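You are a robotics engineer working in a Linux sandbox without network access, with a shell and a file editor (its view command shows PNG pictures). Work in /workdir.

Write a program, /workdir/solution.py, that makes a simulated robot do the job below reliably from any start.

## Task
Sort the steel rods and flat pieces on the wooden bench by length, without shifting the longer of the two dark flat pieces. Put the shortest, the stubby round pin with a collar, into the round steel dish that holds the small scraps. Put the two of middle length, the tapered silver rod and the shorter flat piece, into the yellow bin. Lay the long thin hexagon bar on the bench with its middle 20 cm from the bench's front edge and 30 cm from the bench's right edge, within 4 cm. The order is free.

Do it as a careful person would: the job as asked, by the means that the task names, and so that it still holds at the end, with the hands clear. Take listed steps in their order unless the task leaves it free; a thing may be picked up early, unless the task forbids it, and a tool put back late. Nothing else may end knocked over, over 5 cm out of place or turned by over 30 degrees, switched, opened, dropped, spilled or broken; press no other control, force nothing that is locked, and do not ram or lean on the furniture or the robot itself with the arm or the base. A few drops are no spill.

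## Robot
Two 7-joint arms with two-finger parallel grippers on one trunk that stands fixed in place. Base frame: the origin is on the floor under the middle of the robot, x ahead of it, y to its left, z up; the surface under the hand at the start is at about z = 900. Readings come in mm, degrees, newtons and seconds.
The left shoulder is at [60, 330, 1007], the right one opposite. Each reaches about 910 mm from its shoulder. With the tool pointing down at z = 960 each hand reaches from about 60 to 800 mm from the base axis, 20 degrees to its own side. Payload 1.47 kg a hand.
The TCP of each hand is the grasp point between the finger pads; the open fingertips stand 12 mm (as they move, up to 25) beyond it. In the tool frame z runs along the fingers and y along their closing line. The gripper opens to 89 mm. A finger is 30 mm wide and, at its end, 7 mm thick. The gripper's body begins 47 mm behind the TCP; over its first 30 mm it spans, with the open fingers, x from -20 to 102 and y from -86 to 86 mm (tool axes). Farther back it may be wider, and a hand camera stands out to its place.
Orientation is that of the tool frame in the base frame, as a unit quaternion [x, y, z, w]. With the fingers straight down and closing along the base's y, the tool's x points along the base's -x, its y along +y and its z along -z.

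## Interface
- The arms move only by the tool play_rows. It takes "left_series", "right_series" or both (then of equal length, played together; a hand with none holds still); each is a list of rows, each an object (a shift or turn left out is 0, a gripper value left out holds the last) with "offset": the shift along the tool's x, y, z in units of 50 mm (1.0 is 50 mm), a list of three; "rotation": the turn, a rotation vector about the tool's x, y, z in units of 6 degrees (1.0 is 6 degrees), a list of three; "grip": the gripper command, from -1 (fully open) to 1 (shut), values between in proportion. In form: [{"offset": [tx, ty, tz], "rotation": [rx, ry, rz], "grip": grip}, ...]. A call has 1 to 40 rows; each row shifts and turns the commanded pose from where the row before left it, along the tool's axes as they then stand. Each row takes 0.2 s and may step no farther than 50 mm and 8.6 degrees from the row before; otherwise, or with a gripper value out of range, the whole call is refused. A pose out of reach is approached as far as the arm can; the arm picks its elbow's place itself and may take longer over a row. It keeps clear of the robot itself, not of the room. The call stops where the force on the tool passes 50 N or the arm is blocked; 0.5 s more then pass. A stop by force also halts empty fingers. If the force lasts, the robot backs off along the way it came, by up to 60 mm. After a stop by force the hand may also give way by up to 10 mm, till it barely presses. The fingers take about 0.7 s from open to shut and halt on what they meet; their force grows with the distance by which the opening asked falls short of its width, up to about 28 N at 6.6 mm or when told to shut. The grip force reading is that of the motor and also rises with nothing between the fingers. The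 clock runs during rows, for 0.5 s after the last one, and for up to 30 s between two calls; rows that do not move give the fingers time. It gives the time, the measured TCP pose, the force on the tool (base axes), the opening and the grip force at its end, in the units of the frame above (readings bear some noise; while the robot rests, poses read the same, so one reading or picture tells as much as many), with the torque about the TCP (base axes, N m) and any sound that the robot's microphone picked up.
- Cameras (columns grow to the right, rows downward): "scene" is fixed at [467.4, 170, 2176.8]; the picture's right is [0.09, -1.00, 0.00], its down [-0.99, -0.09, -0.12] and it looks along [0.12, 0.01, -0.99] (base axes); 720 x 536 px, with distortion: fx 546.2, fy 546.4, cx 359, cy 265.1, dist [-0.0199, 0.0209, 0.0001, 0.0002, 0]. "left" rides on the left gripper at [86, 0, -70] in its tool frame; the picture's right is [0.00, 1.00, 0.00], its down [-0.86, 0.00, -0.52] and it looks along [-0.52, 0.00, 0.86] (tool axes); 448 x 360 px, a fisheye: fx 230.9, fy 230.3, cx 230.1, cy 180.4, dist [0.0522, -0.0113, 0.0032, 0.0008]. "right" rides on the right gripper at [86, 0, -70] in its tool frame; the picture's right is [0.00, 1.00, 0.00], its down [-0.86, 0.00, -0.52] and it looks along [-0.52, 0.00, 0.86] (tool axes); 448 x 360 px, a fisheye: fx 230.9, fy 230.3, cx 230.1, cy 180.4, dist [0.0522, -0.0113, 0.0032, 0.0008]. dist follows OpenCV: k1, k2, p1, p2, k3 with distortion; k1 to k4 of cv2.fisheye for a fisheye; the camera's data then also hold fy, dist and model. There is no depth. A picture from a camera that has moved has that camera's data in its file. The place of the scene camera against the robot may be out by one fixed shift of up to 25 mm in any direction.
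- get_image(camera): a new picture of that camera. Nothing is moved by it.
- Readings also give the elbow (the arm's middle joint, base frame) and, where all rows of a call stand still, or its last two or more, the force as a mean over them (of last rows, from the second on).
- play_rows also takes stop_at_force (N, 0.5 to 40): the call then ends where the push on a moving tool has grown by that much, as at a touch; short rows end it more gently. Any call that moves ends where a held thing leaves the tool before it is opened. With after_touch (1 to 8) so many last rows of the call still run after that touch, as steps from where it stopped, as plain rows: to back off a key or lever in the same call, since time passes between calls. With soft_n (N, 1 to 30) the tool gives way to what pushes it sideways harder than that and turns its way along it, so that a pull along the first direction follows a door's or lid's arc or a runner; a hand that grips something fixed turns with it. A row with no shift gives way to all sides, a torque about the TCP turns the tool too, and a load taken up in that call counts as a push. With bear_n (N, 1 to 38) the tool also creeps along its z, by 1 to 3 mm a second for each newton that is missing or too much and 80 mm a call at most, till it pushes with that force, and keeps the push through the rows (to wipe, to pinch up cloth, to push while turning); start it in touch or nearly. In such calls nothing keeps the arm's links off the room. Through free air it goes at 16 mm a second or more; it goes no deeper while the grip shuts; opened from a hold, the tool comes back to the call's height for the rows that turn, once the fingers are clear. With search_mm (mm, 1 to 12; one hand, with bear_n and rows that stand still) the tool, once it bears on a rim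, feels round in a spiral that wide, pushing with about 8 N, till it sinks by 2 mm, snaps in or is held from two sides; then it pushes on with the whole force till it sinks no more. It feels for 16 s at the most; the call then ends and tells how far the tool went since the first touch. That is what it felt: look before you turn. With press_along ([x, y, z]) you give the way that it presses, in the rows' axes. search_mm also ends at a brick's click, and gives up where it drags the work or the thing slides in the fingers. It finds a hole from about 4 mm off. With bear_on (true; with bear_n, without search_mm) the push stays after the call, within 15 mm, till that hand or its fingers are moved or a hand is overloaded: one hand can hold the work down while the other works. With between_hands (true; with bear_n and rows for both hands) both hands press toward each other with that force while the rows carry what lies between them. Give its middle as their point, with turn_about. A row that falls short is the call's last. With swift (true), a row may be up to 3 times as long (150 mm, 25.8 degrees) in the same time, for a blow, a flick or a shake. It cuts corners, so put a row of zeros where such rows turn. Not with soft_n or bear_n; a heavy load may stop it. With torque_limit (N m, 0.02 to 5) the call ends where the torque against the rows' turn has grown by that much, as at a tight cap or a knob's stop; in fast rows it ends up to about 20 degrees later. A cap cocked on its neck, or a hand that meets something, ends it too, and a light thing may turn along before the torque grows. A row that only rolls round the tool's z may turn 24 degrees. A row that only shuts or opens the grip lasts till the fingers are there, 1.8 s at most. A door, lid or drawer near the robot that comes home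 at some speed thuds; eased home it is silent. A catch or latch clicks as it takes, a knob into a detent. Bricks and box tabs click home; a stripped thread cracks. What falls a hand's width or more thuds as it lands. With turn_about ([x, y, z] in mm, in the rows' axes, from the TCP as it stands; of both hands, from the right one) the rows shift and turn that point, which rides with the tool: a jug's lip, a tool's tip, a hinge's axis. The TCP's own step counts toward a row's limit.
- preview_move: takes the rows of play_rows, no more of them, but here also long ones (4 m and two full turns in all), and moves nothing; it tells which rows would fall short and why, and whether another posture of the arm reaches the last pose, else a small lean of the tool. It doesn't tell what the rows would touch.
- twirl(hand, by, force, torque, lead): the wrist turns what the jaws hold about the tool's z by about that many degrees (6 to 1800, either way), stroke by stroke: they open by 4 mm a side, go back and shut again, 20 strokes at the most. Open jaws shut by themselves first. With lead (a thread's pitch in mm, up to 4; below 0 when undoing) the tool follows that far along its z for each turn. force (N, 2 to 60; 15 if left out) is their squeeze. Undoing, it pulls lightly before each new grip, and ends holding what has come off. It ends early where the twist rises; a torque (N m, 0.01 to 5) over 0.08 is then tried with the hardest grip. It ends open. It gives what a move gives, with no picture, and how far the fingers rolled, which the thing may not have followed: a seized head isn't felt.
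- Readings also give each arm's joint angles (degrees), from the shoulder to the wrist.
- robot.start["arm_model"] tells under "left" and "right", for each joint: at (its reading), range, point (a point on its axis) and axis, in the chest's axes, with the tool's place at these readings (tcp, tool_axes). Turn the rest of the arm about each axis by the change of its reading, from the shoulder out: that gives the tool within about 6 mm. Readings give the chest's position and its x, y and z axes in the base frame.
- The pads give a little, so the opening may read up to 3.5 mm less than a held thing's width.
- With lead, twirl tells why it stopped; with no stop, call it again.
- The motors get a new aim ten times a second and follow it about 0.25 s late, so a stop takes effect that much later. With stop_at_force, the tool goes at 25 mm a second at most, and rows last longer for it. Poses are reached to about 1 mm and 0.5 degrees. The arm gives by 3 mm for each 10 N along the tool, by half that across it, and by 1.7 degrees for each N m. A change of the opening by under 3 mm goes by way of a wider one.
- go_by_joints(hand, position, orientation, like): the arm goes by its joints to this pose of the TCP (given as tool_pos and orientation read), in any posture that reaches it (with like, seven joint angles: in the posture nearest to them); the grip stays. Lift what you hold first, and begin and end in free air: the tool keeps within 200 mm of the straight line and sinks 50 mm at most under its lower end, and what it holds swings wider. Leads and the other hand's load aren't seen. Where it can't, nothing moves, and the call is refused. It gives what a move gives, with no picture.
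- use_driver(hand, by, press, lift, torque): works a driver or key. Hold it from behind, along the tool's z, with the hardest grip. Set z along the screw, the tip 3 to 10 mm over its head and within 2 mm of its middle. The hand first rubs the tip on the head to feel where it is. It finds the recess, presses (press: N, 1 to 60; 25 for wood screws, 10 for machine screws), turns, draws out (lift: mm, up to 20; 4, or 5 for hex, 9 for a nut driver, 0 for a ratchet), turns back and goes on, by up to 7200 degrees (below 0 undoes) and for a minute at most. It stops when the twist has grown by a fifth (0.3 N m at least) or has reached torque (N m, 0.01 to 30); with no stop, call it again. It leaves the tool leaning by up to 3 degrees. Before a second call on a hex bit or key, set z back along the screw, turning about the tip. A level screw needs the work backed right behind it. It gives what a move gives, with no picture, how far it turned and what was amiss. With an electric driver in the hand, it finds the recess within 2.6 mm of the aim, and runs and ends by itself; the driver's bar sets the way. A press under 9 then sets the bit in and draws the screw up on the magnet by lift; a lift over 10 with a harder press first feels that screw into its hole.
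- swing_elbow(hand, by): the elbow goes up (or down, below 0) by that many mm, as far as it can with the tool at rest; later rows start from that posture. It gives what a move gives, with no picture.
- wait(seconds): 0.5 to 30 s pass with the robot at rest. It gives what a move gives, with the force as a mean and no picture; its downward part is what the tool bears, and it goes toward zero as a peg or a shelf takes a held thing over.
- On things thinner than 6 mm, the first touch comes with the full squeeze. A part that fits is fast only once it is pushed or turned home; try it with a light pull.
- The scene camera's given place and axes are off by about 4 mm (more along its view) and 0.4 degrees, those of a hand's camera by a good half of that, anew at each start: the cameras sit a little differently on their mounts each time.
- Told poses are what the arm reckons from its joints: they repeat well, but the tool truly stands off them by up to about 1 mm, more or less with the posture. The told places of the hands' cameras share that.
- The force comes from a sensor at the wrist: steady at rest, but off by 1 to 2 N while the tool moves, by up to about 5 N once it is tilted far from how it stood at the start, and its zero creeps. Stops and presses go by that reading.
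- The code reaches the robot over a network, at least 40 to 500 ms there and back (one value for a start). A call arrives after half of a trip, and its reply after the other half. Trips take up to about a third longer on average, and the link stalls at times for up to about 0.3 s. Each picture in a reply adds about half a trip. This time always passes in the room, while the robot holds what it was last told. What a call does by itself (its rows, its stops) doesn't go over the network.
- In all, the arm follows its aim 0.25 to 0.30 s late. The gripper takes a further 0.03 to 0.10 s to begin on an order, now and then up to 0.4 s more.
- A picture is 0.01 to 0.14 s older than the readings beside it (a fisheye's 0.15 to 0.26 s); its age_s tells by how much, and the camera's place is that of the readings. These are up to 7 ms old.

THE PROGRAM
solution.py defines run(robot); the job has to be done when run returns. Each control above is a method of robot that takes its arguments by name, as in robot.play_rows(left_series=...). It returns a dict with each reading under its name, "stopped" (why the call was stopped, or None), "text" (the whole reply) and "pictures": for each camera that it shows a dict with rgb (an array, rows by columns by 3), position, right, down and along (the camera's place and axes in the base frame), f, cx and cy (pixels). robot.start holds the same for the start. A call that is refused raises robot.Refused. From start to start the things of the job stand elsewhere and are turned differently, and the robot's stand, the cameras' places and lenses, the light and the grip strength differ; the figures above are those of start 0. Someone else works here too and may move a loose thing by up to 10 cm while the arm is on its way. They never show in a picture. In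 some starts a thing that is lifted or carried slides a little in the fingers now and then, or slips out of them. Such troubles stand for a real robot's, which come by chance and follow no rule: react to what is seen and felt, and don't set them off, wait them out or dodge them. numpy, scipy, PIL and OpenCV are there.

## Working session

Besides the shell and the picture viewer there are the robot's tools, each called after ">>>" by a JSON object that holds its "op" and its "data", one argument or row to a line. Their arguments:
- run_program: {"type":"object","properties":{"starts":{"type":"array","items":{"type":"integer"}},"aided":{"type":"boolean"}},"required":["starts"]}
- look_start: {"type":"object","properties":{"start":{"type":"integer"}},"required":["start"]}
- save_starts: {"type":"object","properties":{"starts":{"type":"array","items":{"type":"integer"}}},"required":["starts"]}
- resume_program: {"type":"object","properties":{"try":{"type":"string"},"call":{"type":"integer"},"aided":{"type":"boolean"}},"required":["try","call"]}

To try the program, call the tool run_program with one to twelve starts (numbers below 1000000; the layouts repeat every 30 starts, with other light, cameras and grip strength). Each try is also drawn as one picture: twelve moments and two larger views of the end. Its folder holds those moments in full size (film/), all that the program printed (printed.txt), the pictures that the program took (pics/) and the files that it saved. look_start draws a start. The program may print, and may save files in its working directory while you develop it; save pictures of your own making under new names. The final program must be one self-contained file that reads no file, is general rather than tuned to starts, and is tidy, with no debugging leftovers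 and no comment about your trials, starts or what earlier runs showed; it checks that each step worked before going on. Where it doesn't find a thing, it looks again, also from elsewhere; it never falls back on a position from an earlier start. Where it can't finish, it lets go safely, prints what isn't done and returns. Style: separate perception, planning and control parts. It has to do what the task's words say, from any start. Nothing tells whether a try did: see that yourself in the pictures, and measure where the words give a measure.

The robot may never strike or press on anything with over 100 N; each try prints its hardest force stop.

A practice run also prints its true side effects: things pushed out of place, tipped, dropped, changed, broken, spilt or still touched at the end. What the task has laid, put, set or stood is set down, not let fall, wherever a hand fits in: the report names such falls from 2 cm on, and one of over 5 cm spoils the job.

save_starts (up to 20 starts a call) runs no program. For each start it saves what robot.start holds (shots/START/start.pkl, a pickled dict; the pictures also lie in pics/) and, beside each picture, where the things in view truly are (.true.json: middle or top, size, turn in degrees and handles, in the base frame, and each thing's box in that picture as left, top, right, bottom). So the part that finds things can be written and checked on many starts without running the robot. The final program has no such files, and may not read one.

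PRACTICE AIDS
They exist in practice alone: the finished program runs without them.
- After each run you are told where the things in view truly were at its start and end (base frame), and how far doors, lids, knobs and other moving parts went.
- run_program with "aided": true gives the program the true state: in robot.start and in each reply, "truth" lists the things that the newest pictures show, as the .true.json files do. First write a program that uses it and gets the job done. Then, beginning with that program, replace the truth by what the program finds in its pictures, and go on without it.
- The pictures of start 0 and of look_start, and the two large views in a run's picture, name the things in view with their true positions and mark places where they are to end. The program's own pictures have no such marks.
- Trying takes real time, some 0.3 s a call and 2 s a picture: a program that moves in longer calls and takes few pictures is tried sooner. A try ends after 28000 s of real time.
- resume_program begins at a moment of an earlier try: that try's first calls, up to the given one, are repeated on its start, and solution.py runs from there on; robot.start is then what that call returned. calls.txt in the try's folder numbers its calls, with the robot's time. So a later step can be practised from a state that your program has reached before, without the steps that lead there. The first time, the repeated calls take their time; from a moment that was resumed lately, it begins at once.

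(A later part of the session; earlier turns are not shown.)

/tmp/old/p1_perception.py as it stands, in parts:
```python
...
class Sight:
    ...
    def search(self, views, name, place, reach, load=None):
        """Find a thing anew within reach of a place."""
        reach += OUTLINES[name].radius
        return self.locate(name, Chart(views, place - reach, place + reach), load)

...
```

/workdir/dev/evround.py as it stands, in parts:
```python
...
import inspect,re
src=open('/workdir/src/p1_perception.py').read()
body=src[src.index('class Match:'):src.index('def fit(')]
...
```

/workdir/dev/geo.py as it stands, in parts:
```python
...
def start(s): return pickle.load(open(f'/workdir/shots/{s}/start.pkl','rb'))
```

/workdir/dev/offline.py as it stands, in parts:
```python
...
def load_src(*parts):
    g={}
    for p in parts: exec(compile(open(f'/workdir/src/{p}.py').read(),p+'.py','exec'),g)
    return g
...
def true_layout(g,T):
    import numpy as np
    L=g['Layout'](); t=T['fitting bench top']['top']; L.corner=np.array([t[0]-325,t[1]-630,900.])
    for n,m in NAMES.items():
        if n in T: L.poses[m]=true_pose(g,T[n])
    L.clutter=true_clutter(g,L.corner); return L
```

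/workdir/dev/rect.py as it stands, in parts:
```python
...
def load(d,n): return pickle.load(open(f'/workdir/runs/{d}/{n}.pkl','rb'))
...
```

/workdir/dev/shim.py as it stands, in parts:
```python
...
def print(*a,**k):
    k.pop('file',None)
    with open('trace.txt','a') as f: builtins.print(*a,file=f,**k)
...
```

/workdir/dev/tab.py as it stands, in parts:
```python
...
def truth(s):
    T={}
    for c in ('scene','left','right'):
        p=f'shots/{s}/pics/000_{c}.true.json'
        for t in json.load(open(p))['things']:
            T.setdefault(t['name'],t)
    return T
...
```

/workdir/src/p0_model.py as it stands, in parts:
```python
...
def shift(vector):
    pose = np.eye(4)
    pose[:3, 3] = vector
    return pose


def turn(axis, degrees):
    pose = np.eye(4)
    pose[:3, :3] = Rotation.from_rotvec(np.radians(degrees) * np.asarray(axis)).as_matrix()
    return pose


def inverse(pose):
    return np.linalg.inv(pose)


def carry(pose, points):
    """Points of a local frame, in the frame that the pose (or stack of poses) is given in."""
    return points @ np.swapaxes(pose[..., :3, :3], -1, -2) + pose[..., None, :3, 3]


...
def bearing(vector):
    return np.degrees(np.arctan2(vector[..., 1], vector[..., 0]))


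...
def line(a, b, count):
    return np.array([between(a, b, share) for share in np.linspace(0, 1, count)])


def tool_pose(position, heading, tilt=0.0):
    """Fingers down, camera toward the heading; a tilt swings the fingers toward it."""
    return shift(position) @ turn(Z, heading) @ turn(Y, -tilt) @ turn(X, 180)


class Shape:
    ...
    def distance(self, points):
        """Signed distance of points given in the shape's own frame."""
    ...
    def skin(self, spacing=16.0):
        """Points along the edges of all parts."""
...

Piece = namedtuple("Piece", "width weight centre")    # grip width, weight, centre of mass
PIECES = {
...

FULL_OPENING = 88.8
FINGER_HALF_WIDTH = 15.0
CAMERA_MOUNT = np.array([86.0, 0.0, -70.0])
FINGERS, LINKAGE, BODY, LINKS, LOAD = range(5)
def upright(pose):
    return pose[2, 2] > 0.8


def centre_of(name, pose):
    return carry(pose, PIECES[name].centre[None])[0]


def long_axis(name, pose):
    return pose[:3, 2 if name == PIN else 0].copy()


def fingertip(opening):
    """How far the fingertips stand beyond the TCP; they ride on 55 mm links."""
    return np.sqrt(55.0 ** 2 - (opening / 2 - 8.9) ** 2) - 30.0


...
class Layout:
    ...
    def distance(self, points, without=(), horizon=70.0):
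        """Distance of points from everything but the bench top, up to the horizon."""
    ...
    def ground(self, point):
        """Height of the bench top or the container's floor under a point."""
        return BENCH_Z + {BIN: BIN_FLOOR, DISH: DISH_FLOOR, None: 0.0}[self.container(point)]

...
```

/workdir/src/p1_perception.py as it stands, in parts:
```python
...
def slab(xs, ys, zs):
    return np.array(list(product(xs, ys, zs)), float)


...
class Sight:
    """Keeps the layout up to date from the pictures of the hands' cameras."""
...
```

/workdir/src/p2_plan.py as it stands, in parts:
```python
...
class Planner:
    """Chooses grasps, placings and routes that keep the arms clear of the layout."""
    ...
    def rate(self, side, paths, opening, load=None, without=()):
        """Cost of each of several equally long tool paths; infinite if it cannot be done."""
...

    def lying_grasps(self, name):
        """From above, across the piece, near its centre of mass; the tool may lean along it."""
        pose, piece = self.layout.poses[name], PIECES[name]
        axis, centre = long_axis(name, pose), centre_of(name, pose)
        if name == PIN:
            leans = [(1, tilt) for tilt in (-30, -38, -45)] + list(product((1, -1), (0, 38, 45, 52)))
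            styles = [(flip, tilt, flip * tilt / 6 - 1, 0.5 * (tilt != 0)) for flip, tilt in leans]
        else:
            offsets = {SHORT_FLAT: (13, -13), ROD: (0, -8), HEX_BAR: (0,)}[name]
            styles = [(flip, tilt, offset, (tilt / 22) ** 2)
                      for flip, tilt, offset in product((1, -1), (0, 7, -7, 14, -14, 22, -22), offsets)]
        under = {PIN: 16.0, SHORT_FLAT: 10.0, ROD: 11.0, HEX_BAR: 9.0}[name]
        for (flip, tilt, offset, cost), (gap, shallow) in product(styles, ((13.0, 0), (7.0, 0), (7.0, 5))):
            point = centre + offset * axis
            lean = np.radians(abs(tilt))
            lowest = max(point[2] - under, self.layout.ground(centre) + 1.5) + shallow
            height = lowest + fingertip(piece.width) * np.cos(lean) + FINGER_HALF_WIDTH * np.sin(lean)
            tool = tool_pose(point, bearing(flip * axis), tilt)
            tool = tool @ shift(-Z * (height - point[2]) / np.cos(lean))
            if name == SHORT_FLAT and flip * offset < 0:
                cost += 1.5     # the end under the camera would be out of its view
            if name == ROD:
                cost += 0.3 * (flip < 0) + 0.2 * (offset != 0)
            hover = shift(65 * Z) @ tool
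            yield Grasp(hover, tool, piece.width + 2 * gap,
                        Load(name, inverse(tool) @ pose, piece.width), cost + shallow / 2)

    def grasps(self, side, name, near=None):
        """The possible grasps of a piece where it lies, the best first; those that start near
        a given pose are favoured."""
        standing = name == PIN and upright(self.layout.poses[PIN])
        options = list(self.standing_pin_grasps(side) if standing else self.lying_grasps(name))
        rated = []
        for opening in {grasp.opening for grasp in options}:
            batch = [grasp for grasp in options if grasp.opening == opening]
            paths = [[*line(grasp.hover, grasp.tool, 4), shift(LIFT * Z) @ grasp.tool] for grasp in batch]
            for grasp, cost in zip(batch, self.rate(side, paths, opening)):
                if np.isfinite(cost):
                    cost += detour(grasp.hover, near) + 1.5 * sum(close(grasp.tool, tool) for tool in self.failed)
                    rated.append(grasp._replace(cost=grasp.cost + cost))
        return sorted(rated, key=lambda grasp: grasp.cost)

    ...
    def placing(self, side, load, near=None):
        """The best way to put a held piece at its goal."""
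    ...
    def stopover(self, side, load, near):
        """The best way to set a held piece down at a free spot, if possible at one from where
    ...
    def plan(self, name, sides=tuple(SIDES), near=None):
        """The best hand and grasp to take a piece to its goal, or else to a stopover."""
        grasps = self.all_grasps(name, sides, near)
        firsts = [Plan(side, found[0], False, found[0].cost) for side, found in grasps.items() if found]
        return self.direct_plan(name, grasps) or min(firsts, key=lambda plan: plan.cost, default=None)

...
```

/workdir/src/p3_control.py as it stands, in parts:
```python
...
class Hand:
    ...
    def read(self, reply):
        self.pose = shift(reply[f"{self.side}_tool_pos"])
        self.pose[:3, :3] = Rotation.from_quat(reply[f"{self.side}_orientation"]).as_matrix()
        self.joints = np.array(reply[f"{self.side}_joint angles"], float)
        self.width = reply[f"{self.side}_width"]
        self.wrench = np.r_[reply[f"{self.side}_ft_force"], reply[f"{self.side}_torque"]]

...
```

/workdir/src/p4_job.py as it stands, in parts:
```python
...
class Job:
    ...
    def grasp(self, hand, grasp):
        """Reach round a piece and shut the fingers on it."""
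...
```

```bash
cd /workdir && cat dev/plantest.py; cat > dev/lyingtest.py <<'E'
"""Plans for a pin that lies somewhere between its place and the dish, or is propped on the dish."""
import sys,time; sys.path.insert(0,'/workdir/dev')
import numpy as np
from offline import *
g=load_src('p0_model','p1_perception','p2_plan'); globals().update(g)
np.set_printoptions(suppress=True,precision=0,linewidth=170)
def desc(L,p,pl):
    t=p.grasp.tool; tilt=np.degrees(np.arccos(min(1,-t[2,2])))
    return f"{p.side[0]} tilt{tilt:.0f} cost{p.cost:.1f}"+(' stand' if pl and upright(pl.path[-1]@p.grasp.load.hold) else ' lay')
for s in range(int(sys.argv[1]),30,int(sys.argv[2])):
    st=start(s); T=truth(s); L=true_layout(g,T); rng=np.random.default_rng(s)
    P=Planner({side:Arm(st,side) for side in SIDES},L); S=Sight(L)
    a,d=L.poses[PIN][:3,3].copy(),L.poses[DISH][:3,3].copy()
    for case in range(4):
        while True:
            if case==0:
                yaw=rng.uniform(-50,50); c=d-100*turn(Z,yaw)[:3,0]+43*Z; pose=shift(c)@turn(Z,yaw)@turn(Y,65)@shift(-55*Z)
            elif case==1 and 0: pass
            else:
                c=a+(d-a)*rng.uniform(0,.8)+np.r_[rng.normal(0,60,2),0]; pose=shift(c)@turn(Z,rng.uniform(0,360))@PIN_LYING
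            if case==0 or L.distance(carry(pose,SHAPES[PIN].skin()),without=(PIN,)).min()>0: break
        L.poses[PIN]=pose; t=time.time(); out=f"{s} c{case} {centre_of(PIN,pose)-L.corner} yaw {bearing(long_axis(PIN,pose)):.0f}: "
        for hop in range(3):
            p=P.plan(PIN)
            if p is None: out+='NO GRASP'; break
            if p.final: out+='FINAL '+desc(L,p,P.placing(p.side,p.grasp.load)); break
            del L.poses[PIN]; pl=P.stopover(p.side,p.grasp.load,shift(LIFT*Z)@p.grasp.tool)
            if pl is None: out+='NO STOPOVER'; break
            out+='relay '+desc(L,p,pl)+' -> '; L.poses[PIN]=pl.path[-1]@p.grasp.load.hold
        print(out,f'{time.time()-t:.0f}s',flush=True)
E
export OMP_NUM_THREADS=1; python dev/lyingtest.py 0 2 > /tmp/o0 2>&1 & python dev/lyingtest.py 1 2 > /tmp/o1 2>&1; wait; cat /tmp/o0 /tmp/o1
```

```text
import sys; sys.path.insert(0,'/workdir/dev')
from offline import *; import numpy as np
np.set_printoptions(suppress=True,precision=0,linewidth=170)
g=load_src('p0_model','p2_plan'); globals().update(g)
for s in map(int,sys.argv[1:]) if len(sys.argv)>1 else range(30):
    d=start(s); arms={h:Arm(d,h) for h in ('left','right')}; L=true_layout(g,truth(s)); P=Planner(arms,L); out=[]; t=time.time()
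    nv=[len(P.close_views(L.poses[n][:3,3])) for n in (DISH,BIN,PIN,ROD)]
    for n in (PIN,SHORT_FLAT,ROD,HEX_BAR):
      for k in range(2):
        p=P.plan(n)
        if p is None: out.append(f'{n[:3]} NONE'); break
        del L.poses[n]; T=p.grasp.tool; up=shift(40*Z)@T
        pl=(P.placing if p.final else P.stopover)(p.side,p.grasp.load,up)
        if pl is None: out.append(f'{n[:3]} NOPLACE'); break
        e=P.off_the_edge(p.side,up,p.grasp.load); up=e[-1] if len(e) else up
        r=P.route(p.side,up,arms[p.side].solve(up[None])[0][0,6],pl.path[0],p.grasp.load.width,p.grasp.load)
        out.append(f"{n[:3]} {p.side[0]}{'' if p.final else ' RELAY'} g{p.grasp.cost:.1f} p{pl.cost:.1f} t{np.degrees(np.arccos(-T[2,2])):.0f} {p.grasp.load.width:.0f}/{p.grasp.opening:.0f} "+('NOROUTE' if r is None else f'h{r.across[:,2,3].max()-900:.0f}'))
        L.poses[n]=pl.path[-1]@p.grasp.load.hold
        if p.final: break
    print(s,nv,' | '.join(out),f'{time.time()-t:.0f}s',flush=True)
0 c0 [469. 839.  43.] yaw 14: relay l tilt38 cost0.8 lay -> FINAL l tilt45 cost1.4 stand 2s
0 c1 [368. 843.  20.] yaw -67: FINAL l tilt38 cost2.5 lay 0s
0 c2 [453. 857.  20.] yaw -51: FINAL l tilt38 cost2.6 lay 0s
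0 c3 [420. 907.  20.] yaw 10: FINAL l tilt38 cost2.4 lay 0s
2 c0 [419. 836.  43.] yaw -24: relay l tilt38 cost0.5 lay -> FINAL l tilt45 cost7.7 lay 3s
2 c1 [346. 643.  20.] yaw -144: FINAL l tilt45 cost6.2 stand 1s
2 c2 [435. 739.  20.] yaw 125: NO GRASP 0s
2 c3 [586. 696.  20.] yaw 39: NO GRASP 0s
4 c0 [408. 701.  43.] yaw 44: relay r tilt38 cost0.5 lay -> FINAL l tilt45 cost1.3 stand 2s
4 c1 [423. 907.  20.] yaw -141: FINAL l tilt45 cost1.9 stand 0s
4 c2 [257. 894.  20.] yaw -46: FINAL l tilt30 cost3.7 lay 0s
4 c3 [319. 816.  20.] yaw 126: FINAL l tilt45 cost2.3 stand 1s
6 c0 [473. 775.  43.] yaw 4: relay r tilt52 cost1.2 lay -> FINAL l tilt38 cost3.1 lay 2s
6 c1 [375. 947.  20.] yaw 19: FINAL l tilt38 cost3.3 lay 0s
6 c2 [481. 750.  20.] yaw -62: NO GRASP 0s
6 c3 [418. 896.  20.] yaw -54: FINAL l tilt38 cost3.0 lay 0s
8 c0 [434. 866.  43.] yaw -17: FINAL l tilt0 cost2.7 lay 1s
8 c1 [343. 976.  20.] yaw 39: FINAL r tilt38 cost2.2 lay 1s
8 c2 [332. 979.  20.] yaw 92: FINAL r tilt38 cost2.3 lay 1s
8 c3 [380. 884.  20.] yaw -32: FINAL l tilt38 cost3.0 lay 0s
10 c0 [466. 782.  43.] yaw 46: relay r tilt38 cost0.5 lay -> FINAL l tilt38 cost2.4 lay 2s
10 c1 [372. 849.  20.] yaw -175: FINAL r tilt30 cost3.5 stand 1s
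10 c2 [422. 775.  20.] yaw 52: FINAL r tilt52 cost8.0 lay 1s
10 c3 [407. 896.  20.] yaw 120: FINAL l tilt38 cost2.8 lay 0s
12 c0 [419. 852.  43.] yaw -25: FINAL l tilt0 cost5.5 lay 0s
12 c1 [367. 804.  20.] yaw 7: FINAL r tilt38 cost4.6 lay 1s
12 c2 [399. 842.  20.] yaw 80: FINAL r tilt38 cost5.2 lay 1s
12 c3 [344. 808.  20.] yaw -44: FINAL l tilt30 cost3.2 lay 0s
14 c0 [471. 729.  43.] yaw 33: relay r tilt38 cost1.0 lay -> FINAL l tilt38 cost2.6 lay 2s
14 c1 [424. 813.  20.] yaw 168: FINAL l tilt38 cost3.1 lay 0s
14 c2 [451. 790.  20.] yaw 82: NO GRASP 0s
14 c3 [371. 780.  20.] yaw -8: FINAL l tilt38 cost3.1 lay 1s
16 c0 [466. 777.  43.] yaw 7: relay l tilt38 cost0.6 lay -> FINAL l tilt38 cost2.4 lay 2s
16 c1 [445. 637.  20.] yaw 67: NO GRASP 0s
16 c2 [504. 676.  20.] yaw -15: FINAL l tilt52 cost10.6 lay 0s
16 c3 [566. 795.  20.] yaw 142: FINAL l tilt45 cost4.5 lay 0s
18 c0 [341. 863.  43.] yaw -10: FINAL l tilt0 cost2.8 lay 0s
18 c1 [475. 716.  20.] yaw -11: FINAL l tilt38 cost2.8 lay 0s
18 c2 [375. 776.  20.] yaw -33: NO GRASP 0s
18 c3 [462. 643.  20.] yaw 45: NO GRASP 0s
20 c0 [442. 777.  43.] yaw -22: FINAL l tilt0 cost2.7 lay 0s
20 c1 [318. 784.  20.] yaw -110: FINAL l tilt52 cost2.0 stand 1s
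20 c2 [421. 814.  20.] yaw 109: FINAL l tilt45 cost2.5 stand 0s
20 c3 [301. 787.  20.] yaw -67: FINAL r tilt45 cost1.9 stand 1s
22 c0 [456. 797.  43.] yaw -13: relay l tilt38 cost0.5 lay -> FINAL l tilt30 cost6.0 lay 3s
22 c1 [201. 862.  20.] yaw 165: FINAL l tilt38 cost3.0 lay 0s
22 c2 [541. 881.  20.] yaw 19: NO GRASP 0s
22 c3 [400. 930.  20.] yaw 172: FINAL l tilt38 cost2.5 lay 0s
24 c0 [460. 782.  43.] yaw -17: relay l tilt38 cost0.8 lay -> FINAL r tilt45 cost2.0 stand 2s
24 c1 [373. 823.  20.] yaw -157: FINAL r tilt45 cost1.7 stand 1s
24 c2 [473. 858.  20.] yaw 11: FINAL l tilt38 cost2.6 lay 0s
24 c3 [390. 863.  20.] yaw 158: FINAL l tilt38 cost2.9 lay 0s
26 c0 [375. 747.  43.] yaw -1: FINAL l tilt0 cost2.8 lay 0s
26 c1 [508. 943.  20.] yaw -14: NO GRASP 0s
26 c2 [430. 847.  20.] yaw -162: FINAL l tilt38 cost5.4 lay 0s
26 c3 [363. 813.  20.] yaw 87: NO GRASP 0s
28 c0 [470. 784.  43.] yaw 35: relay r tilt45 cost0.5 lay -> FINAL l tilt38 cost2.5 lay 3s
28 c1 [322. 792.  20.] yaw -168: FINAL l tilt38 cost2.9 lay 1s
28 c2 [361. 820.  20.] yaw 64: FINAL l tilt38 cost2.5 lay 0s
28 c3 [381. 844.  20.] yaw 31: FINAL l tilt38 cost2.8 lay 1s
1 c0 [381. 813.  43.] yaw 1: FINAL l tilt38 cost3.2 lay 0s
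1 c1 [219. 884.  20.] yaw -162: FINAL l tilt38 cost3.1 lay 1s
1 c2 [143. 898.  20.] yaw 119: FINAL l tilt38 cost2.5 lay 0s
1 c3 [199. 834.  20.] yaw -90: FINAL l tilt52 cost1.9 stand 1s
3 c0 [459. 876.  43.] yaw -41: FINAL l tilt0 cost3.1 lay 1s
3 c1 [399. 688.  20.] yaw 102: FINAL l tilt52 cost4.0 stand 1s
3 c2 [527. 709.  20.] yaw 1: NO GRASP 0s
3 c3 [578. 695.  20.] yaw 11: NO GRASP 0s
5 c0 [448. 729.  43.] yaw 31: FINAL l tilt52 cost4.4 lay 1s
5 c1 [355. 811.  20.] yaw 18: FINAL l tilt38 cost2.9 lay 0s
5 c2 [369. 819.  20.] yaw -160: FINAL l tilt38 cost2.8 lay 1s
5 c3 [366. 833.  20.] yaw -115: FINAL l tilt45 cost2.1 stand 1s
7 c0 [447. 800.  43.] yaw 13: FINAL l tilt52 cost10.4 lay 1s
7 c1 [373. 809.  20.] yaw 78: FINAL l tilt45 cost1.5 stand 0s
7 c2 [360. 896.  20.] yaw 69: FINAL l tilt38 cost3.1 lay 0s
7 c3 [377. 930.  20.] yaw -93: FINAL l tilt52 cost2.8 stand 0s
9 c0 [479. 703.  43.] yaw 37: NO GRASP 0s
9 c1 [345. 885.  20.] yaw -102: FINAL l tilt38 cost1.9 stand 1s
9 c2 [340. 917.  20.] yaw 2: FINAL l tilt45 cost13.4 lay 0s
9 c3 [464. 904.  20.] yaw 101: NO GRASP 0s
11 c0 [469. 903.  43.] yaw -37: relay l tilt38 cost1.3 lay -> FINAL l tilt38 cost3.3 lay 2s
11 c1 [380. 953.  20.] yaw -119: FINAL l tilt45 cost1.7 stand 1s
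11 c2 [429. 946.  20.] yaw -7: FINAL l tilt38 cost2.7 lay 0s
11 c3 [415. 891.  20.] yaw 127: FINAL l tilt45 cost1.8 stand 1s
13 c0 [491. 769.  43.] yaw 36: relay r tilt52 cost0.8 lay -> FINAL l tilt38 cost2.7 lay 2s
13 c1 [531. 705.  20.] yaw -174: NO GRASP 0s
13 c2 [410. 589.  20.] yaw 89: NO GRASP 0s
13 c3 [479. 699.  20.] yaw -94: NO GRASP 0s
15 c0 [448. 733.  43.] yaw 19: FINAL l tilt0 cost3.1 lay 1s
15 c1 [439. 879.  20.] yaw 165: FINAL r tilt45 cost1.9 stand 0s
15 c2 [473. 908.  20.] yaw -160: FINAL r tilt45 cost1.4 stand 0s
15 c3 [450. 925.  20.] yaw 119: relay l tilt0 cost2.2 lay -> FINAL r tilt38 cost2.2 lay 2s
17 c0 [418. 773.  43.] yaw 35: FINAL l tilt0 cost1.7 lay 1s
17 c1 [343. 770.  20.] yaw 77: FINAL l tilt45 cost2.1 stand 1s
17 c2 [378. 794.  20.] yaw -95: FINAL l tilt52 cost1.9 stand 1s
17 c3 [428. 881.  20.] yaw 59: NO GRASP 0s
19 c0 [440. 832.  43.] yaw -8: FINAL l tilt0 cost3.4 lay 1s
19 c1 [417. 872.  20.] yaw 147: FINAL l tilt38 cost3.2 lay 0s
19 c2 [374. 892.  20.] yaw 17: FINAL l tilt38 cost2.8 lay 1s
19 c3 [280. 845.  20.] yaw -80: FINAL l tilt45 cost1.8 stand 1s
21 c0 [459. 733.  43.] yaw 28: FINAL l tilt52 cost10.0 lay 1s
21 c1 [368. 902.  20.] yaw -133: NO GRASP 0s
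21 c2 [367. 891.  20.] yaw 159: relay l tilt0 cost0.0 lay -> FINAL l tilt38 cost2.4 lay 2s
21 c3 [432. 799.  20.] yaw 94: FINAL l tilt45 cost2.3 stand 0s
23 c0 [439. 813.  43.] yaw 19: relay l tilt38 cost0.5 lay -> FINAL l tilt38 cost2.4 stand 3s
23 c1 [450. 685.  20.] yaw -125: NO GRASP 0s
23 c2 [394. 804.  20.] yaw -165: FINAL l tilt38 cost2.9 stand 0s
23 c3 [422. 735.  20.] yaw 58: NO GRASP 0s
25 c0 [465. 844.  43.] yaw -34: relay l tilt38 cost0.6 lay -> FINAL l tilt38 cost2.7 lay 3s
25 c1 [364. 481.  20.] yaw 1: FINAL l tilt38 cost2.4 lay 0s
25 c2 [465. 692.  20.] yaw 135: FINAL l tilt45 cost2.4 stand 0s
25 c3 [393. 766.  20.] yaw -117: FINAL l tilt45 cost1.6 stand 1s
27 c0 [457. 773.  43.] yaw 20: relay r tilt45 cost0.5 lay -> FINAL l tilt30 cost7.2 stand 5s
27 c1 [419. 776.  20.] yaw -25: relay l tilt38 cost0.8 lay -> FINAL l tilt38 cost6.0 stand 6s
27 c2 [446. 891.  20.] yaw 106: NO GRASP 0s
27 c3 [461. 746.  20.] yaw -50: relay l tilt38 cost4.7 lay -> FINAL l tilt38 cost5.4 stand 5s
29 c0 [469. 845.  43.] yaw -45: FINAL l tilt52 cost7.7 lay 1s
29 c1 [455. 824.  20.] yaw 47: NO GRASP 0s
29 c2 [434. 870.  20.] yaw 8: FINAL l tilt38 cost2.6 lay 0s
29 c3 [625. 867.  20.] yaw -86: NO GRASP 0s
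```

```bash
cd /workdir && cat > dev/nograsp.py <<'E'
import sys,time; sys.path.insert(0,'/workdir/dev')
import numpy as np
from offline import *
g=load_src('p0_model','p1_perception','p2_plan'); globals().update(g)
np.set_printoptions(suppress=True,precision=0,linewidth=170)
import re
for l in (open('/tmp/o0').read()+open('/tmp/o1').read()).splitlines():
    if 'NO GRASP' not in l: continue
    s=int(l.split()[0]); x,y,z=map(float,re.search(r'\[(.*)\]',l)[1].split()); yaw=float(re.search(r'yaw (-?\d+)',l)[1])
    st=start(s); L=true_layout(g,truth(s)); P=Planner({side:Arm(st,side) for side in SIDES},L)
    pose=shift(L.corner+(x,y,z))@turn(Z,yaw)@turn(Y,92 if z<30 else 65)@shift(-55*Z); L.poses[PIN]=pose
    c=centre_of(PIN,pose); ax=long_axis(PIN,pose); opts=[]
    for flip,tilt,roll,(off,w),gap,under,app in product((1,-1),(0,15,-15,30,-30,45,-45,58),(0,-12,12,-24,24),((0,25),(-16,25),(12,25),(42,36),(-51,44)),(7,4),(15,7),(0,1)):
        p=c+off*ax; lean=np.radians(abs(tilt)); r=np.radians(abs(roll))
        tool=tool_pose(p,bearing(flip*ax),0)@turn(X,roll)@turn(Y,tilt)
        tool=tool@shift(-Z*((fingertip(w)*np.cos(lean)+15*np.sin(lean)-under)/np.cos(lean)))
        low=carry(tool,np.array([(a,b*(w/2+gap+7),fingertip(w+2*gap)) for a in(-15,15) for b in(-1,1)]))[:,2].min()
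        if low<901.5: continue
        opts.append(((flip,tilt,roll,off,gap,under,app),w+2*gap,[*line(tool@shift(-65*Z) if app else shift(65*Z)@tool,tool,4),shift(25*Z)@tool]))
    ok=[]
    for side in SIDES:
        for o in {x[1] for x in opts}:
            b=[x for x in opts if x[1]==o]; ok+=[(cst,x[0]) for cst,x in zip(P.rate(side,[x[2] for x in b],o),b) if np.isfinite(cst)]
    def best(f):
        k=[o for o in ok if f(*o[1])]; return f'{min(k)[0]:4.1f}' if k else '  - '
    print(l[:36].ljust(37),f'gap {L.distance(carry(pose,SHAPES[PIN].skin()),without=(PIN,)).min():2.0f}',
      'tilt/app',best(lambda f,t,r,o,g,u,a:r==0 and o==0 and g==7),'+off',best(lambda f,t,r,o,g,u,a:r==0 and abs(o)<20 and g==7),'+roll',best(lambda f,t,r,o,g,u,a:o==0 and g==7),'+both',best(lambda f,t,r,o,g,u,a:abs(o)<20 and g==7),'ends',best(lambda f,t,r,o,g,u,a:r==0 and g==7),'all',best(lambda *a:True),min(ok)[1] if ok else '',flush=True)
E
cp /tmp/o0 /tmp/ly0; cp /tmp/o1 /tmp/ly1; export OMP_NUM_THREADS=1; python dev/nograsp.py
```

```text
2 c2 [435. 739.  20.] yaw 125: NO GR  gap  7 tilt/app   -  +off   -  +roll   -  +both   -  ends   -  all  2.6 (-1, 45, 12, 42, 4, 7, 0)
2 c3 [586. 696.  20.] yaw 39: NO GRA  gap 12 tilt/app   -  +off   -  +roll   -  +both   -  ends   -  all   -  
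6 c2 [481. 750.  20.] yaw -62: NO GR  gap  5 tilt/app   -  +off  4.4 +roll  3.7 +both  1.1 ends  0.1 all  0.1 (-1, -15, -12, -51, 7, 7, 0)
14 c2 [451. 790.  20.] yaw 82: NO GR  gap 14 tilt/app   -  +off  2.9 +roll  0.2 +both  0.1 ends  0.1 all  0.0 (1, 30, -12, -51, 7, 7, 0)
16 c1 [445. 637.  20.] yaw 67: NO GR  gap  2 tilt/app   -  +off   -  +roll  3.3 +both  2.1 ends   -  all  1.7 (-1, 45, 24, 0, 4, 7, 1)
18 c2 [375. 776.  20.] yaw -33: NO G  gap  3 tilt/app   -  +off   -  +roll   -  +both  2.5 ends  0.1 all  0.0 (1, 30, 12, -51, 7, 7, 0)
18 c3 [462. 643.  20.] yaw 45: NO GR  gap  1 tilt/app   -  +off   -  +roll   -  +both   -  ends   -  all  2.0 (1, 58, -24, -51, 4, 7, 0)
22 c2 [541. 881.  20.] yaw 19: NO GR  gap 11 tilt/app   -  +off   -  +roll  0.4 +both  0.4 ends   -  all  0.4 (1, 30, -24, 0, 7, 7, 1)
26 c1 [508. 943.  20.] yaw -14: NO G  gap  4 tilt/app   -  +off   -  +roll   -  +both  5.9 ends   -  all  3.6 (1, 15, 24, 12, 4, 7, 1)
26 c3 [363. 813.  20.] yaw 87: NO GR  gap  2 tilt/app   -  +off   -  +roll   -  +both   -  ends  4.2 all  0.1 (-1, -30, 24, -51, 7, 7, 0)
3 c2 [527. 709.  20.] yaw 1: NO GRAS  gap 11 tilt/app   -  +off  4.3 +roll   -  +both  4.3 ends  0.0 all  0.0 (1, 30, 0, -51, 7, 7, 1)
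3 c3 [578. 695.  20.] yaw 11: NO GRA  gap 17 tilt/app   -  +off   -  +roll  3.6 +both  3.6 ends   -  all  3.6 (1, 30, -12, 0, 7, 7, 1)
9 c0 [479. 703.  43.] yaw 37: NO GRA  gap -0 tilt/app   -  +off   -  +roll  0.6 +both  0.6 ends  1.0 all  0.0 (1, 30, -24, -51, 7, 7, 1)
9 c3 [464. 904.  20.] yaw 101: NO GR  gap 16 tilt/app   -  +off   -  +roll  0.1 +both  0.1 ends   -  all  0.1 (-1, 15, 24, -51, 7, 7, 1)
13 c1 [531. 705.  20.] yaw -174: NO   gap 21 tilt/app   -  +off  6.9 +roll  0.1 +both  0.1 ends  0.8 all  0.1 (-1, 30, -24, 0, 7, 7, 1)
13 c2 [410. 589.  20.] yaw 89: NO GR  gap 13 tilt/app  2.7 +off  2.7 +roll  0.5 +both  0.4 ends  0.1 all  0.1 (1, -30, 0, 42, 7, 7, 0)
13 c3 [479. 699.  20.] yaw -94: NO G  gap  4 tilt/app   -  +off   -  +roll  0.1 +both  0.1 ends   -  all  0.1 (-1, 15, -12, -51, 7, 7, 1)
17 c3 [428. 881.  20.] yaw 59: NO GR  gap  0 tilt/app   -  +off   -  +roll   -  +both   -  ends   -  all  2.3 (1, 45, -24, -51, 4, 7, 0)
21 c1 [368. 902.  20.] yaw -133: NO   gap 37 tilt/app  2.9 +off  2.6 +roll  0.1 +both  0.1 ends  2.6 all  0.1 (-1, 0, 12, 12, 7, 7, 0)
23 c1 [450. 685.  20.] yaw -125: NO   gap 25 tilt/app   -  +off   -  +roll  3.4 +both  3.4 ends  2.3 all  1.9 (-1, 58, -12, 42, 7, 7, 0)
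23 c3 [422. 735.  20.] yaw 58: NO GR  gap  9 tilt/app  3.0 +off  1.9 +roll  0.1 +both  0.1 ends  0.2 all  0.1 (-1, -15, 24, -16, 7, 7, 1)
27 c2 [446. 891.  20.] yaw 106: NO G  gap  3 tilt/app   -  +off   -  +roll  0.1 +both  0.1 ends   -  all  0.1 (-1, 0, 24, 0, 7, 7, 1)
29 c1 [455. 824.  20.] yaw 47: NO GR  gap  4 tilt/app  6.0 +off  2.9 +roll  1.5 +both  0.5 ends  0.0 all  0.0 (1, 45, 0, -51, 7, 7, 0)
29 c3 [625. 867.  20.] yaw -86: NO G  gap  3 tilt/app   -  +off   -  +roll   -  +both   -  ends   -  all   -  
```

```bash
cd /workdir && cat > /tmp/ed.py <<'E'
def sub(f,a,b):
    f='/workdir/src/'+f+'.py'; s=open(f).read(); assert s.count(a)==1,(f,a,s.count(a)); open(f,'w').write(s.replace(a,b))
def between(f,a,b,new):
    f='/workdir/src/'+f+'.py'; s=open(f).read(); i=s.index(a); j=s.index(b,i); open(f,'w').write(s[:i]+new+s[j:])
E
PYTHONPATH=/tmp python - <<'E'
from ed import *
between('p2_plan','    def lying_grasps(','    def grasps(self','''    def styles(self, name):
        """Ways to take a lying piece: which way the camera faces, the tool's lean along the piece
        and across it, the offset from the centre of mass, and the cost."""
        if name == PIN:
            leans = [(1, tilt, 0) for tilt in (-30, -38, -45)] + list(product((1, -1), (0, 38, 45, 52), (0,)))
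            leans += product((1, -1), (-30, -15, 0, 15, 30, 45), (-24, -12, 12, 24))
            return [(flip, tilt, roll, flip * tilt / 6 - 1, 0.5 * (tilt != 0) + abs(roll) / 8)
                    for flip, tilt, roll in leans]
        styles = []
        offsets = {SHORT_FLAT: (13, -13), ROD: (0, -8), HEX_BAR: (0,)}[name]
        for flip, tilt, offset in product((1, -1), (0, 7, -7, 14, -14, 22, -22), offsets):
            out_of_view = name == SHORT_FLAT and flip * offset < 0      # the end under the camera
            awkward = 0.3 * (flip < 0) + 0.2 * (offset != 0) if name == ROD else 0.0
            styles.append((flip, tilt, 0, offset, (tilt / 22) ** 2 + 1.5 * out_of_view + awkward))
        return styles

    def lying_grasps(self, name):
        """From above and across the piece, with the fingers as deep round it as the ground allows."""
        pose, piece = self.layout.poses[name], PIECES[name]
        axis, centre = long_axis(name, pose), centre_of(name, pose)
        for (flip, tilt, roll, offset, cost), (gap, shallow) in product(self.styles(name), ((13, 0), (7, 0), (7, 5))):
            if roll and (gap, shallow) != (7, 0):
                continue
            point = centre + offset * axis
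            plumb = tool_pose(point, bearing(flip * axis)) @ turn(X, roll)
            tool = plumb @ turn(Y, tilt)
            tips = slab((-15, 15), np.multiply((-1, 1), piece.width / 2 + gap + 7), [fingertip(piece.width)])
            lowest = max(point[2] - piece.depth - abs(roll) / 8, self.layout.ground(centre) + 1.5) + shallow
            tool = tool @ shift((lowest - carry(tool, tips)[:, 2].min()) / tool[2, 2] * Z)
            yield Grasp(shift(-65 * plumb[:3, 2]) @ tool, tool, piece.width + 2 * gap,
                        Load(name, inverse(tool) @ pose, piece.width), cost + shallow / 2)

''')
between('p0_model','Piece = namedtuple','FULL_OPENING =','''# Grip width, how far the fingers reach under the middle of the lying piece, weight, centre of mass.
Piece = namedtuple("Piece", "width depth weight centre")
PIECES = {
    PIN: Piece(25.0, 16.0, 4.6, 55.0 * Z),
    SHORT_FLAT: Piece(30.0, 10.0, 5.2, 0.0 * X),
    ROD: Piece(32.0, 11.0, 5.5, -42.0 * X),
    HEX_BAR: Piece(22.0, 9.0, 10.3, 0.0 * X),
}

''')
sub('p0_model','FINGER_HALF_WIDTH = 15.0\n','')
E
grep -n FINGER_HALF src/*; sed -i "s/load_src('p0_model','p2_plan')/load_src('p0_model','p1_perception','p2_plan')/" dev/plantest.py
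export OMP_NUM_THREADS=1; python dev/plantest.py > /tmp/o0 2>&1 & python dev/lyingtest.py 1 2 > /tmp/o1 2>&1; wait; cut -c1-200 /tmp/o0; grep -cE "NO" /tmp/o1; diff <(sed 's/ [0-9]*s$//' /tmp/ly1) <(sed 's/ [0-9]*s$//' /tmp/o1) | grep '^>' ; awk '{print $NF}' /tmp/o1 | sort -n | tail -3
```

```text
0 [3, 3, 3, 3] col l g1.6 p1.8 t40 25/58 h101 | sho l g0.1 p5.3 t0 30/56 h241 | tap l g0.1 p2.5 t7 32/58 h213 | hex r g0.0 p0.8 t0 22/48 h71 4s
1 [3, 3, 3, 3] col l g1.8 p1.2 t40 25/58 h147 | sho l g0.1 p5.2 t0 30/56 h276 | tap l g0.2 p2.6 t7 32/46 h213 | hex r g0.0 p0.9 t0 22/48 h73 4s
2 [3, 3, 3, 3] col l g1.0 p2.3 t45 25/58 h112 | sho l g0.3 p5.3 t7 30/44 h235 | tap l g0.0 p2.8 t0 32/58 h175 | hex r g0.0 p0.9 t0 22/48 h71 4s
3 [3, 3, 3, 3] col r g1.3 p1.6 t40 25/58 h135 | sho l g0.1 p5.1 t0 30/56 h276 | tap l g0.4 p2.7 t14 32/58 h247 | hex r g0.0 p0.9 t0 22/48 h74 5s
4 [3, 3, 3, 3] col l g1.3 p0.9 t40 25/58 h116 | sho l g0.1 p5.1 t0 30/56 h276 | tap l g0.1 p2.8 t7 32/58 h246 | hex r g0.0 p1.0 t0 22/48 h71 5s
5 [3, 3, 3, 3] col l g1.6 p1.5 t40 25/58 h100 | sho l g0.5 p5.6 t14 30/44 h241 | tap l g0.0 p2.7 t0 32/58 h245 | hex r g0.0 p1.0 t0 22/48 h72 5s
6 [3, 3, 3, 3] col l g1.3 p1.9 t40 25/58 h109 | sho l g0.1 p5.2 t0 30/56 h276 | tap l g0.1 p2.8 t7 32/58 h193 | hex r g0.0 p0.9 t0 22/48 h75 5s
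7 [3, 3, 3, 3] col l RELAY g1.0 p4.3 t20 36/58 h320 | col l g1.4 p1.8 t40 25/58 h116 | sho l g0.1 p5.4 t0 30/56 h276 | tap l g0.0 p2.9 t0 32/58 h190 | hex r g0.0 p0.9 t0 22/48 h72 10s
8 [3, 3, 3, 3] col r g0.5 p1.1 t45 25/58 h135 | sho l g0.1 p4.9 t0 30/56 h276 | tap l g0.0 p2.9 t0 32/58 h245 | hex r g0.0 p1.0 t0 22/48 h71 5s
9 [3, 3, 3, 3] col l g1.1 p3.0 t45 25/58 h100 | sho l g0.1 p5.3 t0 30/56 h241 | tap l g0.0 p2.7 t0 32/58 h245 | hex r g0.0 p0.8 t0 22/48 h71 6s
10 [3, 3, 3, 3] col l g1.1 p1.5 t40 25/58 h135 | sho l g0.1 p5.3 t0 30/56 h241 | tap l g0.4 p2.9 t7 32/46 h213 | hex r g0.0 p0.9 t0 22/48 h71 6s
11 [3, 3, 3, 3] col l g1.5 p2.0 t45 25/58 h100 | sho l g0.1 p5.4 t0 30/56 h241 | tap l g0.0 p2.8 t0 32/58 h210 | hex r g0.0 p0.9 t0 22/48 h71 6s
12 [3, 3, 3, 3] col r g0.7 p0.9 t40 25/58 h147 | sho l g0.5 p5.6 t14 30/44 h241 | tap l g0.0 p2.7 t0 32/58 h210 | hex r g0.0 p0.9 t0 22/48 h71 5s
/workdir/dev/plantest.py:17: RuntimeWarning: invalid value encountered in arccos
  out.append(f"{n[:3]} {p.side[0]}{'' if p.final else ' RELAY'} g{p.grasp.cost:.1f} p{pl.cost:.1f} t{np.degrees(np.arccos(-T[2,2])):.0f} {p.grasp.load.width:.0f}/{p.grasp.opening:.0f} "+('NOROUTE' if 
13 [3, 3, 3, 3] col l g1.2 p2.0 t40 25/58 h135 | sho l g0.1 p5.4 t0 30/56 h241 | tap l g0.0 p2.7 tnan 32/58 h210 | hex r g0.0 p0.9 t0 22/48 h75 5s
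14 [3, 3, 3, 3] col l g1.6 p2.0 t40 25/58 h100 | sho l g0.1 p5.0 t0 30/56 h206 | tap l g0.1 p2.5 t0 32/58 h245 | hex r g0.0 p1.0 t0 22/48 h73 5s
15 [3, 3, 3, 3] col r g0.8 p1.8 t40 25/58 h135 | sho l g0.1 p5.0 t0 30/56 h206 | tap l g0.0 p2.7 t0 32/58 h295 | hex r g0.0 p0.9 t0 22/48 h71 7s
16 [3, 3, 3, 3] col l g0.8 p1.8 t40 25/58 h135 | sho l g0.1 p5.3 t0 30/56 h276 | tap l g0.0 p2.6 t0 32/58 h210 | hex r g0.0 p1.0 t0 22/48 h72 6s
17 [3, 3, 3, 3] col l g1.4 p1.0 t40 25/58 h112 | sho l g0.1 p4.9 t0 30/56 h206 | tap l g0.0 p2.9 t0 32/58 h210 | hex r g0.0 p1.0 t0 22/48 h72 6s
18 [3, 3, 3, 3] col l g0.7 p0.9 t40 25/58 h148 | sho l g0.1 p5.4 t0 30/56 h276 | tap l g0.0 p2.8 t0 32/58 h210 | hex r g0.0 p1.0 t0 22/48 h71 6s
19 [3, 3, 3, 3] col r g1.7 p1.5 t50 25/58 h100 | sho l g0.1 p5.0 t0 30/56 h241 | tap l g0.0 p2.9 t0 32/58 h245 | hex r g0.0 p1.0 t0 22/48 h71 7s
20 [3, 3, 3, 3] col r g0.5 p1.8 t45 25/58 h135 | sho l g0.1 p5.0 t0 30/56 h241 | tap l g0.3 p2.5 t0 32/58 h210 | hex r g0.0 p1.0 t0 22/48 h73 6s
21 [3, 3, 3, 3] col l g1.2 p1.9 t40 25/58 h100 | sho l g0.1 p5.0 t0 30/56 h209 | tap l g0.0 p2.9 t0 32/58 h210 | hex r g0.0 p0.9 t0 22/48 h71 8s
22 [3, 3, 3, 3] col l g1.6 p1.9 t40 25/58 h105 | sho l g0.1 p4.9 t0 30/56 h206 | tap l g0.0 p2.5 t0 32/58 h210 | hex r g0.0 p0.9 t0 22/48 h72 7s
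23 [3, 3, 3, 3] col l g1.4 p3.2 t50 25/58 h112 | sho l g0.3 p5.5 t7 30/44 h235 | tap l g0.8 p2.6 t7 32/46 h246 | hex r g0.0 p0.9 t0 22/48 h71 6s
24 [3, 3, 3, 3] col r g0.3 p2.6 t45 25/58 h135 | sho l g0.1 p5.5 t0 30/56 h241 | tap l g0.0 p2.6 t0 32/58 h245 | hex r g0.0 p0.9 t0 22/48 h73 5s
25 [3, 3, 3, 3] col l g0.8 p1.9 t40 25/58 h135 | sho l g0.1 p5.3 t0 30/56 h276 | tap l g0.5 p2.7 t7 32/46 h211 | hex r g0.0 p0.8 t0 22/48 h71 5s
26 [3, 3, 3, 3] col l g1.2 p1.0 t40 25/58 h135 | sho l g0.1 p5.4 t0 30/56 h241 | tap l g0.0 p2.8 t0 32/58 h210 | hex r g0.0 p0.9 t0 22/48 h72 4s
27 [3, 3, 3, 3] col l g2.1 p9.4 t55 25/58 h112 | sho l g0.5 p5.3 t14 30/44 h201 | tap l g2.3 p2.7 t7 32/46 h211 | hex r g0.0 p0.9 t0 22/48 h71 6s
28 [3, 3, 3, 3] col l g1.5 p1.9 t40 25/58 h141 | sho l g0.1 p5.4 t0 30/56 h276 | tap l g0.0 p2.5 t0 32/58 h188 | hex r g0.0 p0.9 t0 22/48 h71 6s
29 [3, 3, 3, 3] col l g1.3 p1.7 t40 25/58 h135 | sho l g0.1 p5.2 t0 30/56 h276 | tap l g0.0 p2.5 t0 32/58 h245 | hex r g0.0 p0.9 t0 22/48 h73 5s
4
> 3 c1 [399. 688.  20.] yaw 102: FINAL l tilt32 cost3.9 lay
> 5 c0 [448. 729.  43.] yaw 31: FINAL l tilt12 cost3.5 lay
> 7 c0 [447. 800.  43.] yaw 13: FINAL l tilt24 cost9.3 lay
> 9 c0 [479. 703.  43.] yaw 37: relay l tilt38 cost4.2 lay -> FINAL l tilt38 cost2.0 stand
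> 9 c2 [340. 917.  20.] yaw 2: FINAL l tilt46 cost6.5 lay
> 9 c3 [464. 904.  20.] yaw 101: FINAL l tilt38 cost8.5 stand
> 13 c1 [531. 705.  20.] yaw -174: FINAL l tilt46 cost9.8 stand
> 13 c2 [410. 589.  20.] yaw 89: FINAL l tilt50 cost6.7 stand
> 13 c3 [479. 699.  20.] yaw -94: FINAL l tilt46 cost5.4 lay
> 15 c3 [450. 925.  20.] yaw 119: FINAL l tilt38 cost5.6 lay
> 21 c0 [459. 733.  43.] yaw 28: FINAL l tilt12 cost5.6 lay
> 21 c1 [368. 902.  20.] yaw -133: FINAL l tilt32 cost4.5 lay
> 23 c1 [450. 685.  20.] yaw -125: relay r tilt50 cost7.3 lay -> FINAL l tilt38 cost3.3 stand
> 23 c3 [422. 735.  20.] yaw 58: relay r tilt46 cost2.8 lay -> FINAL l tilt38 cost2.7 stand
> 27 c0 [457. 773.  43.] yaw 20: relay r tilt45 cost0.5 lay -> FINAL l tilt32 cost6.9 stand
> 27 c2 [446. 891.  20.] yaw 106: relay l tilt24 cost3.1 lay -> FINAL l tilt38 cost5.6 stand
> 27 c3 [461. 746.  20.] yaw -50: relay l tilt32 cost2.5 lay -> FINAL l tilt30 cost6.5 stand
> 29 c0 [469. 845.  43.] yaw -45: FINAL l tilt12 cost4.2 lay
> 29 c1 [455. 824.  20.] yaw 47: FINAL l tilt38 cost9.0 lay
10s
10s
14s
```

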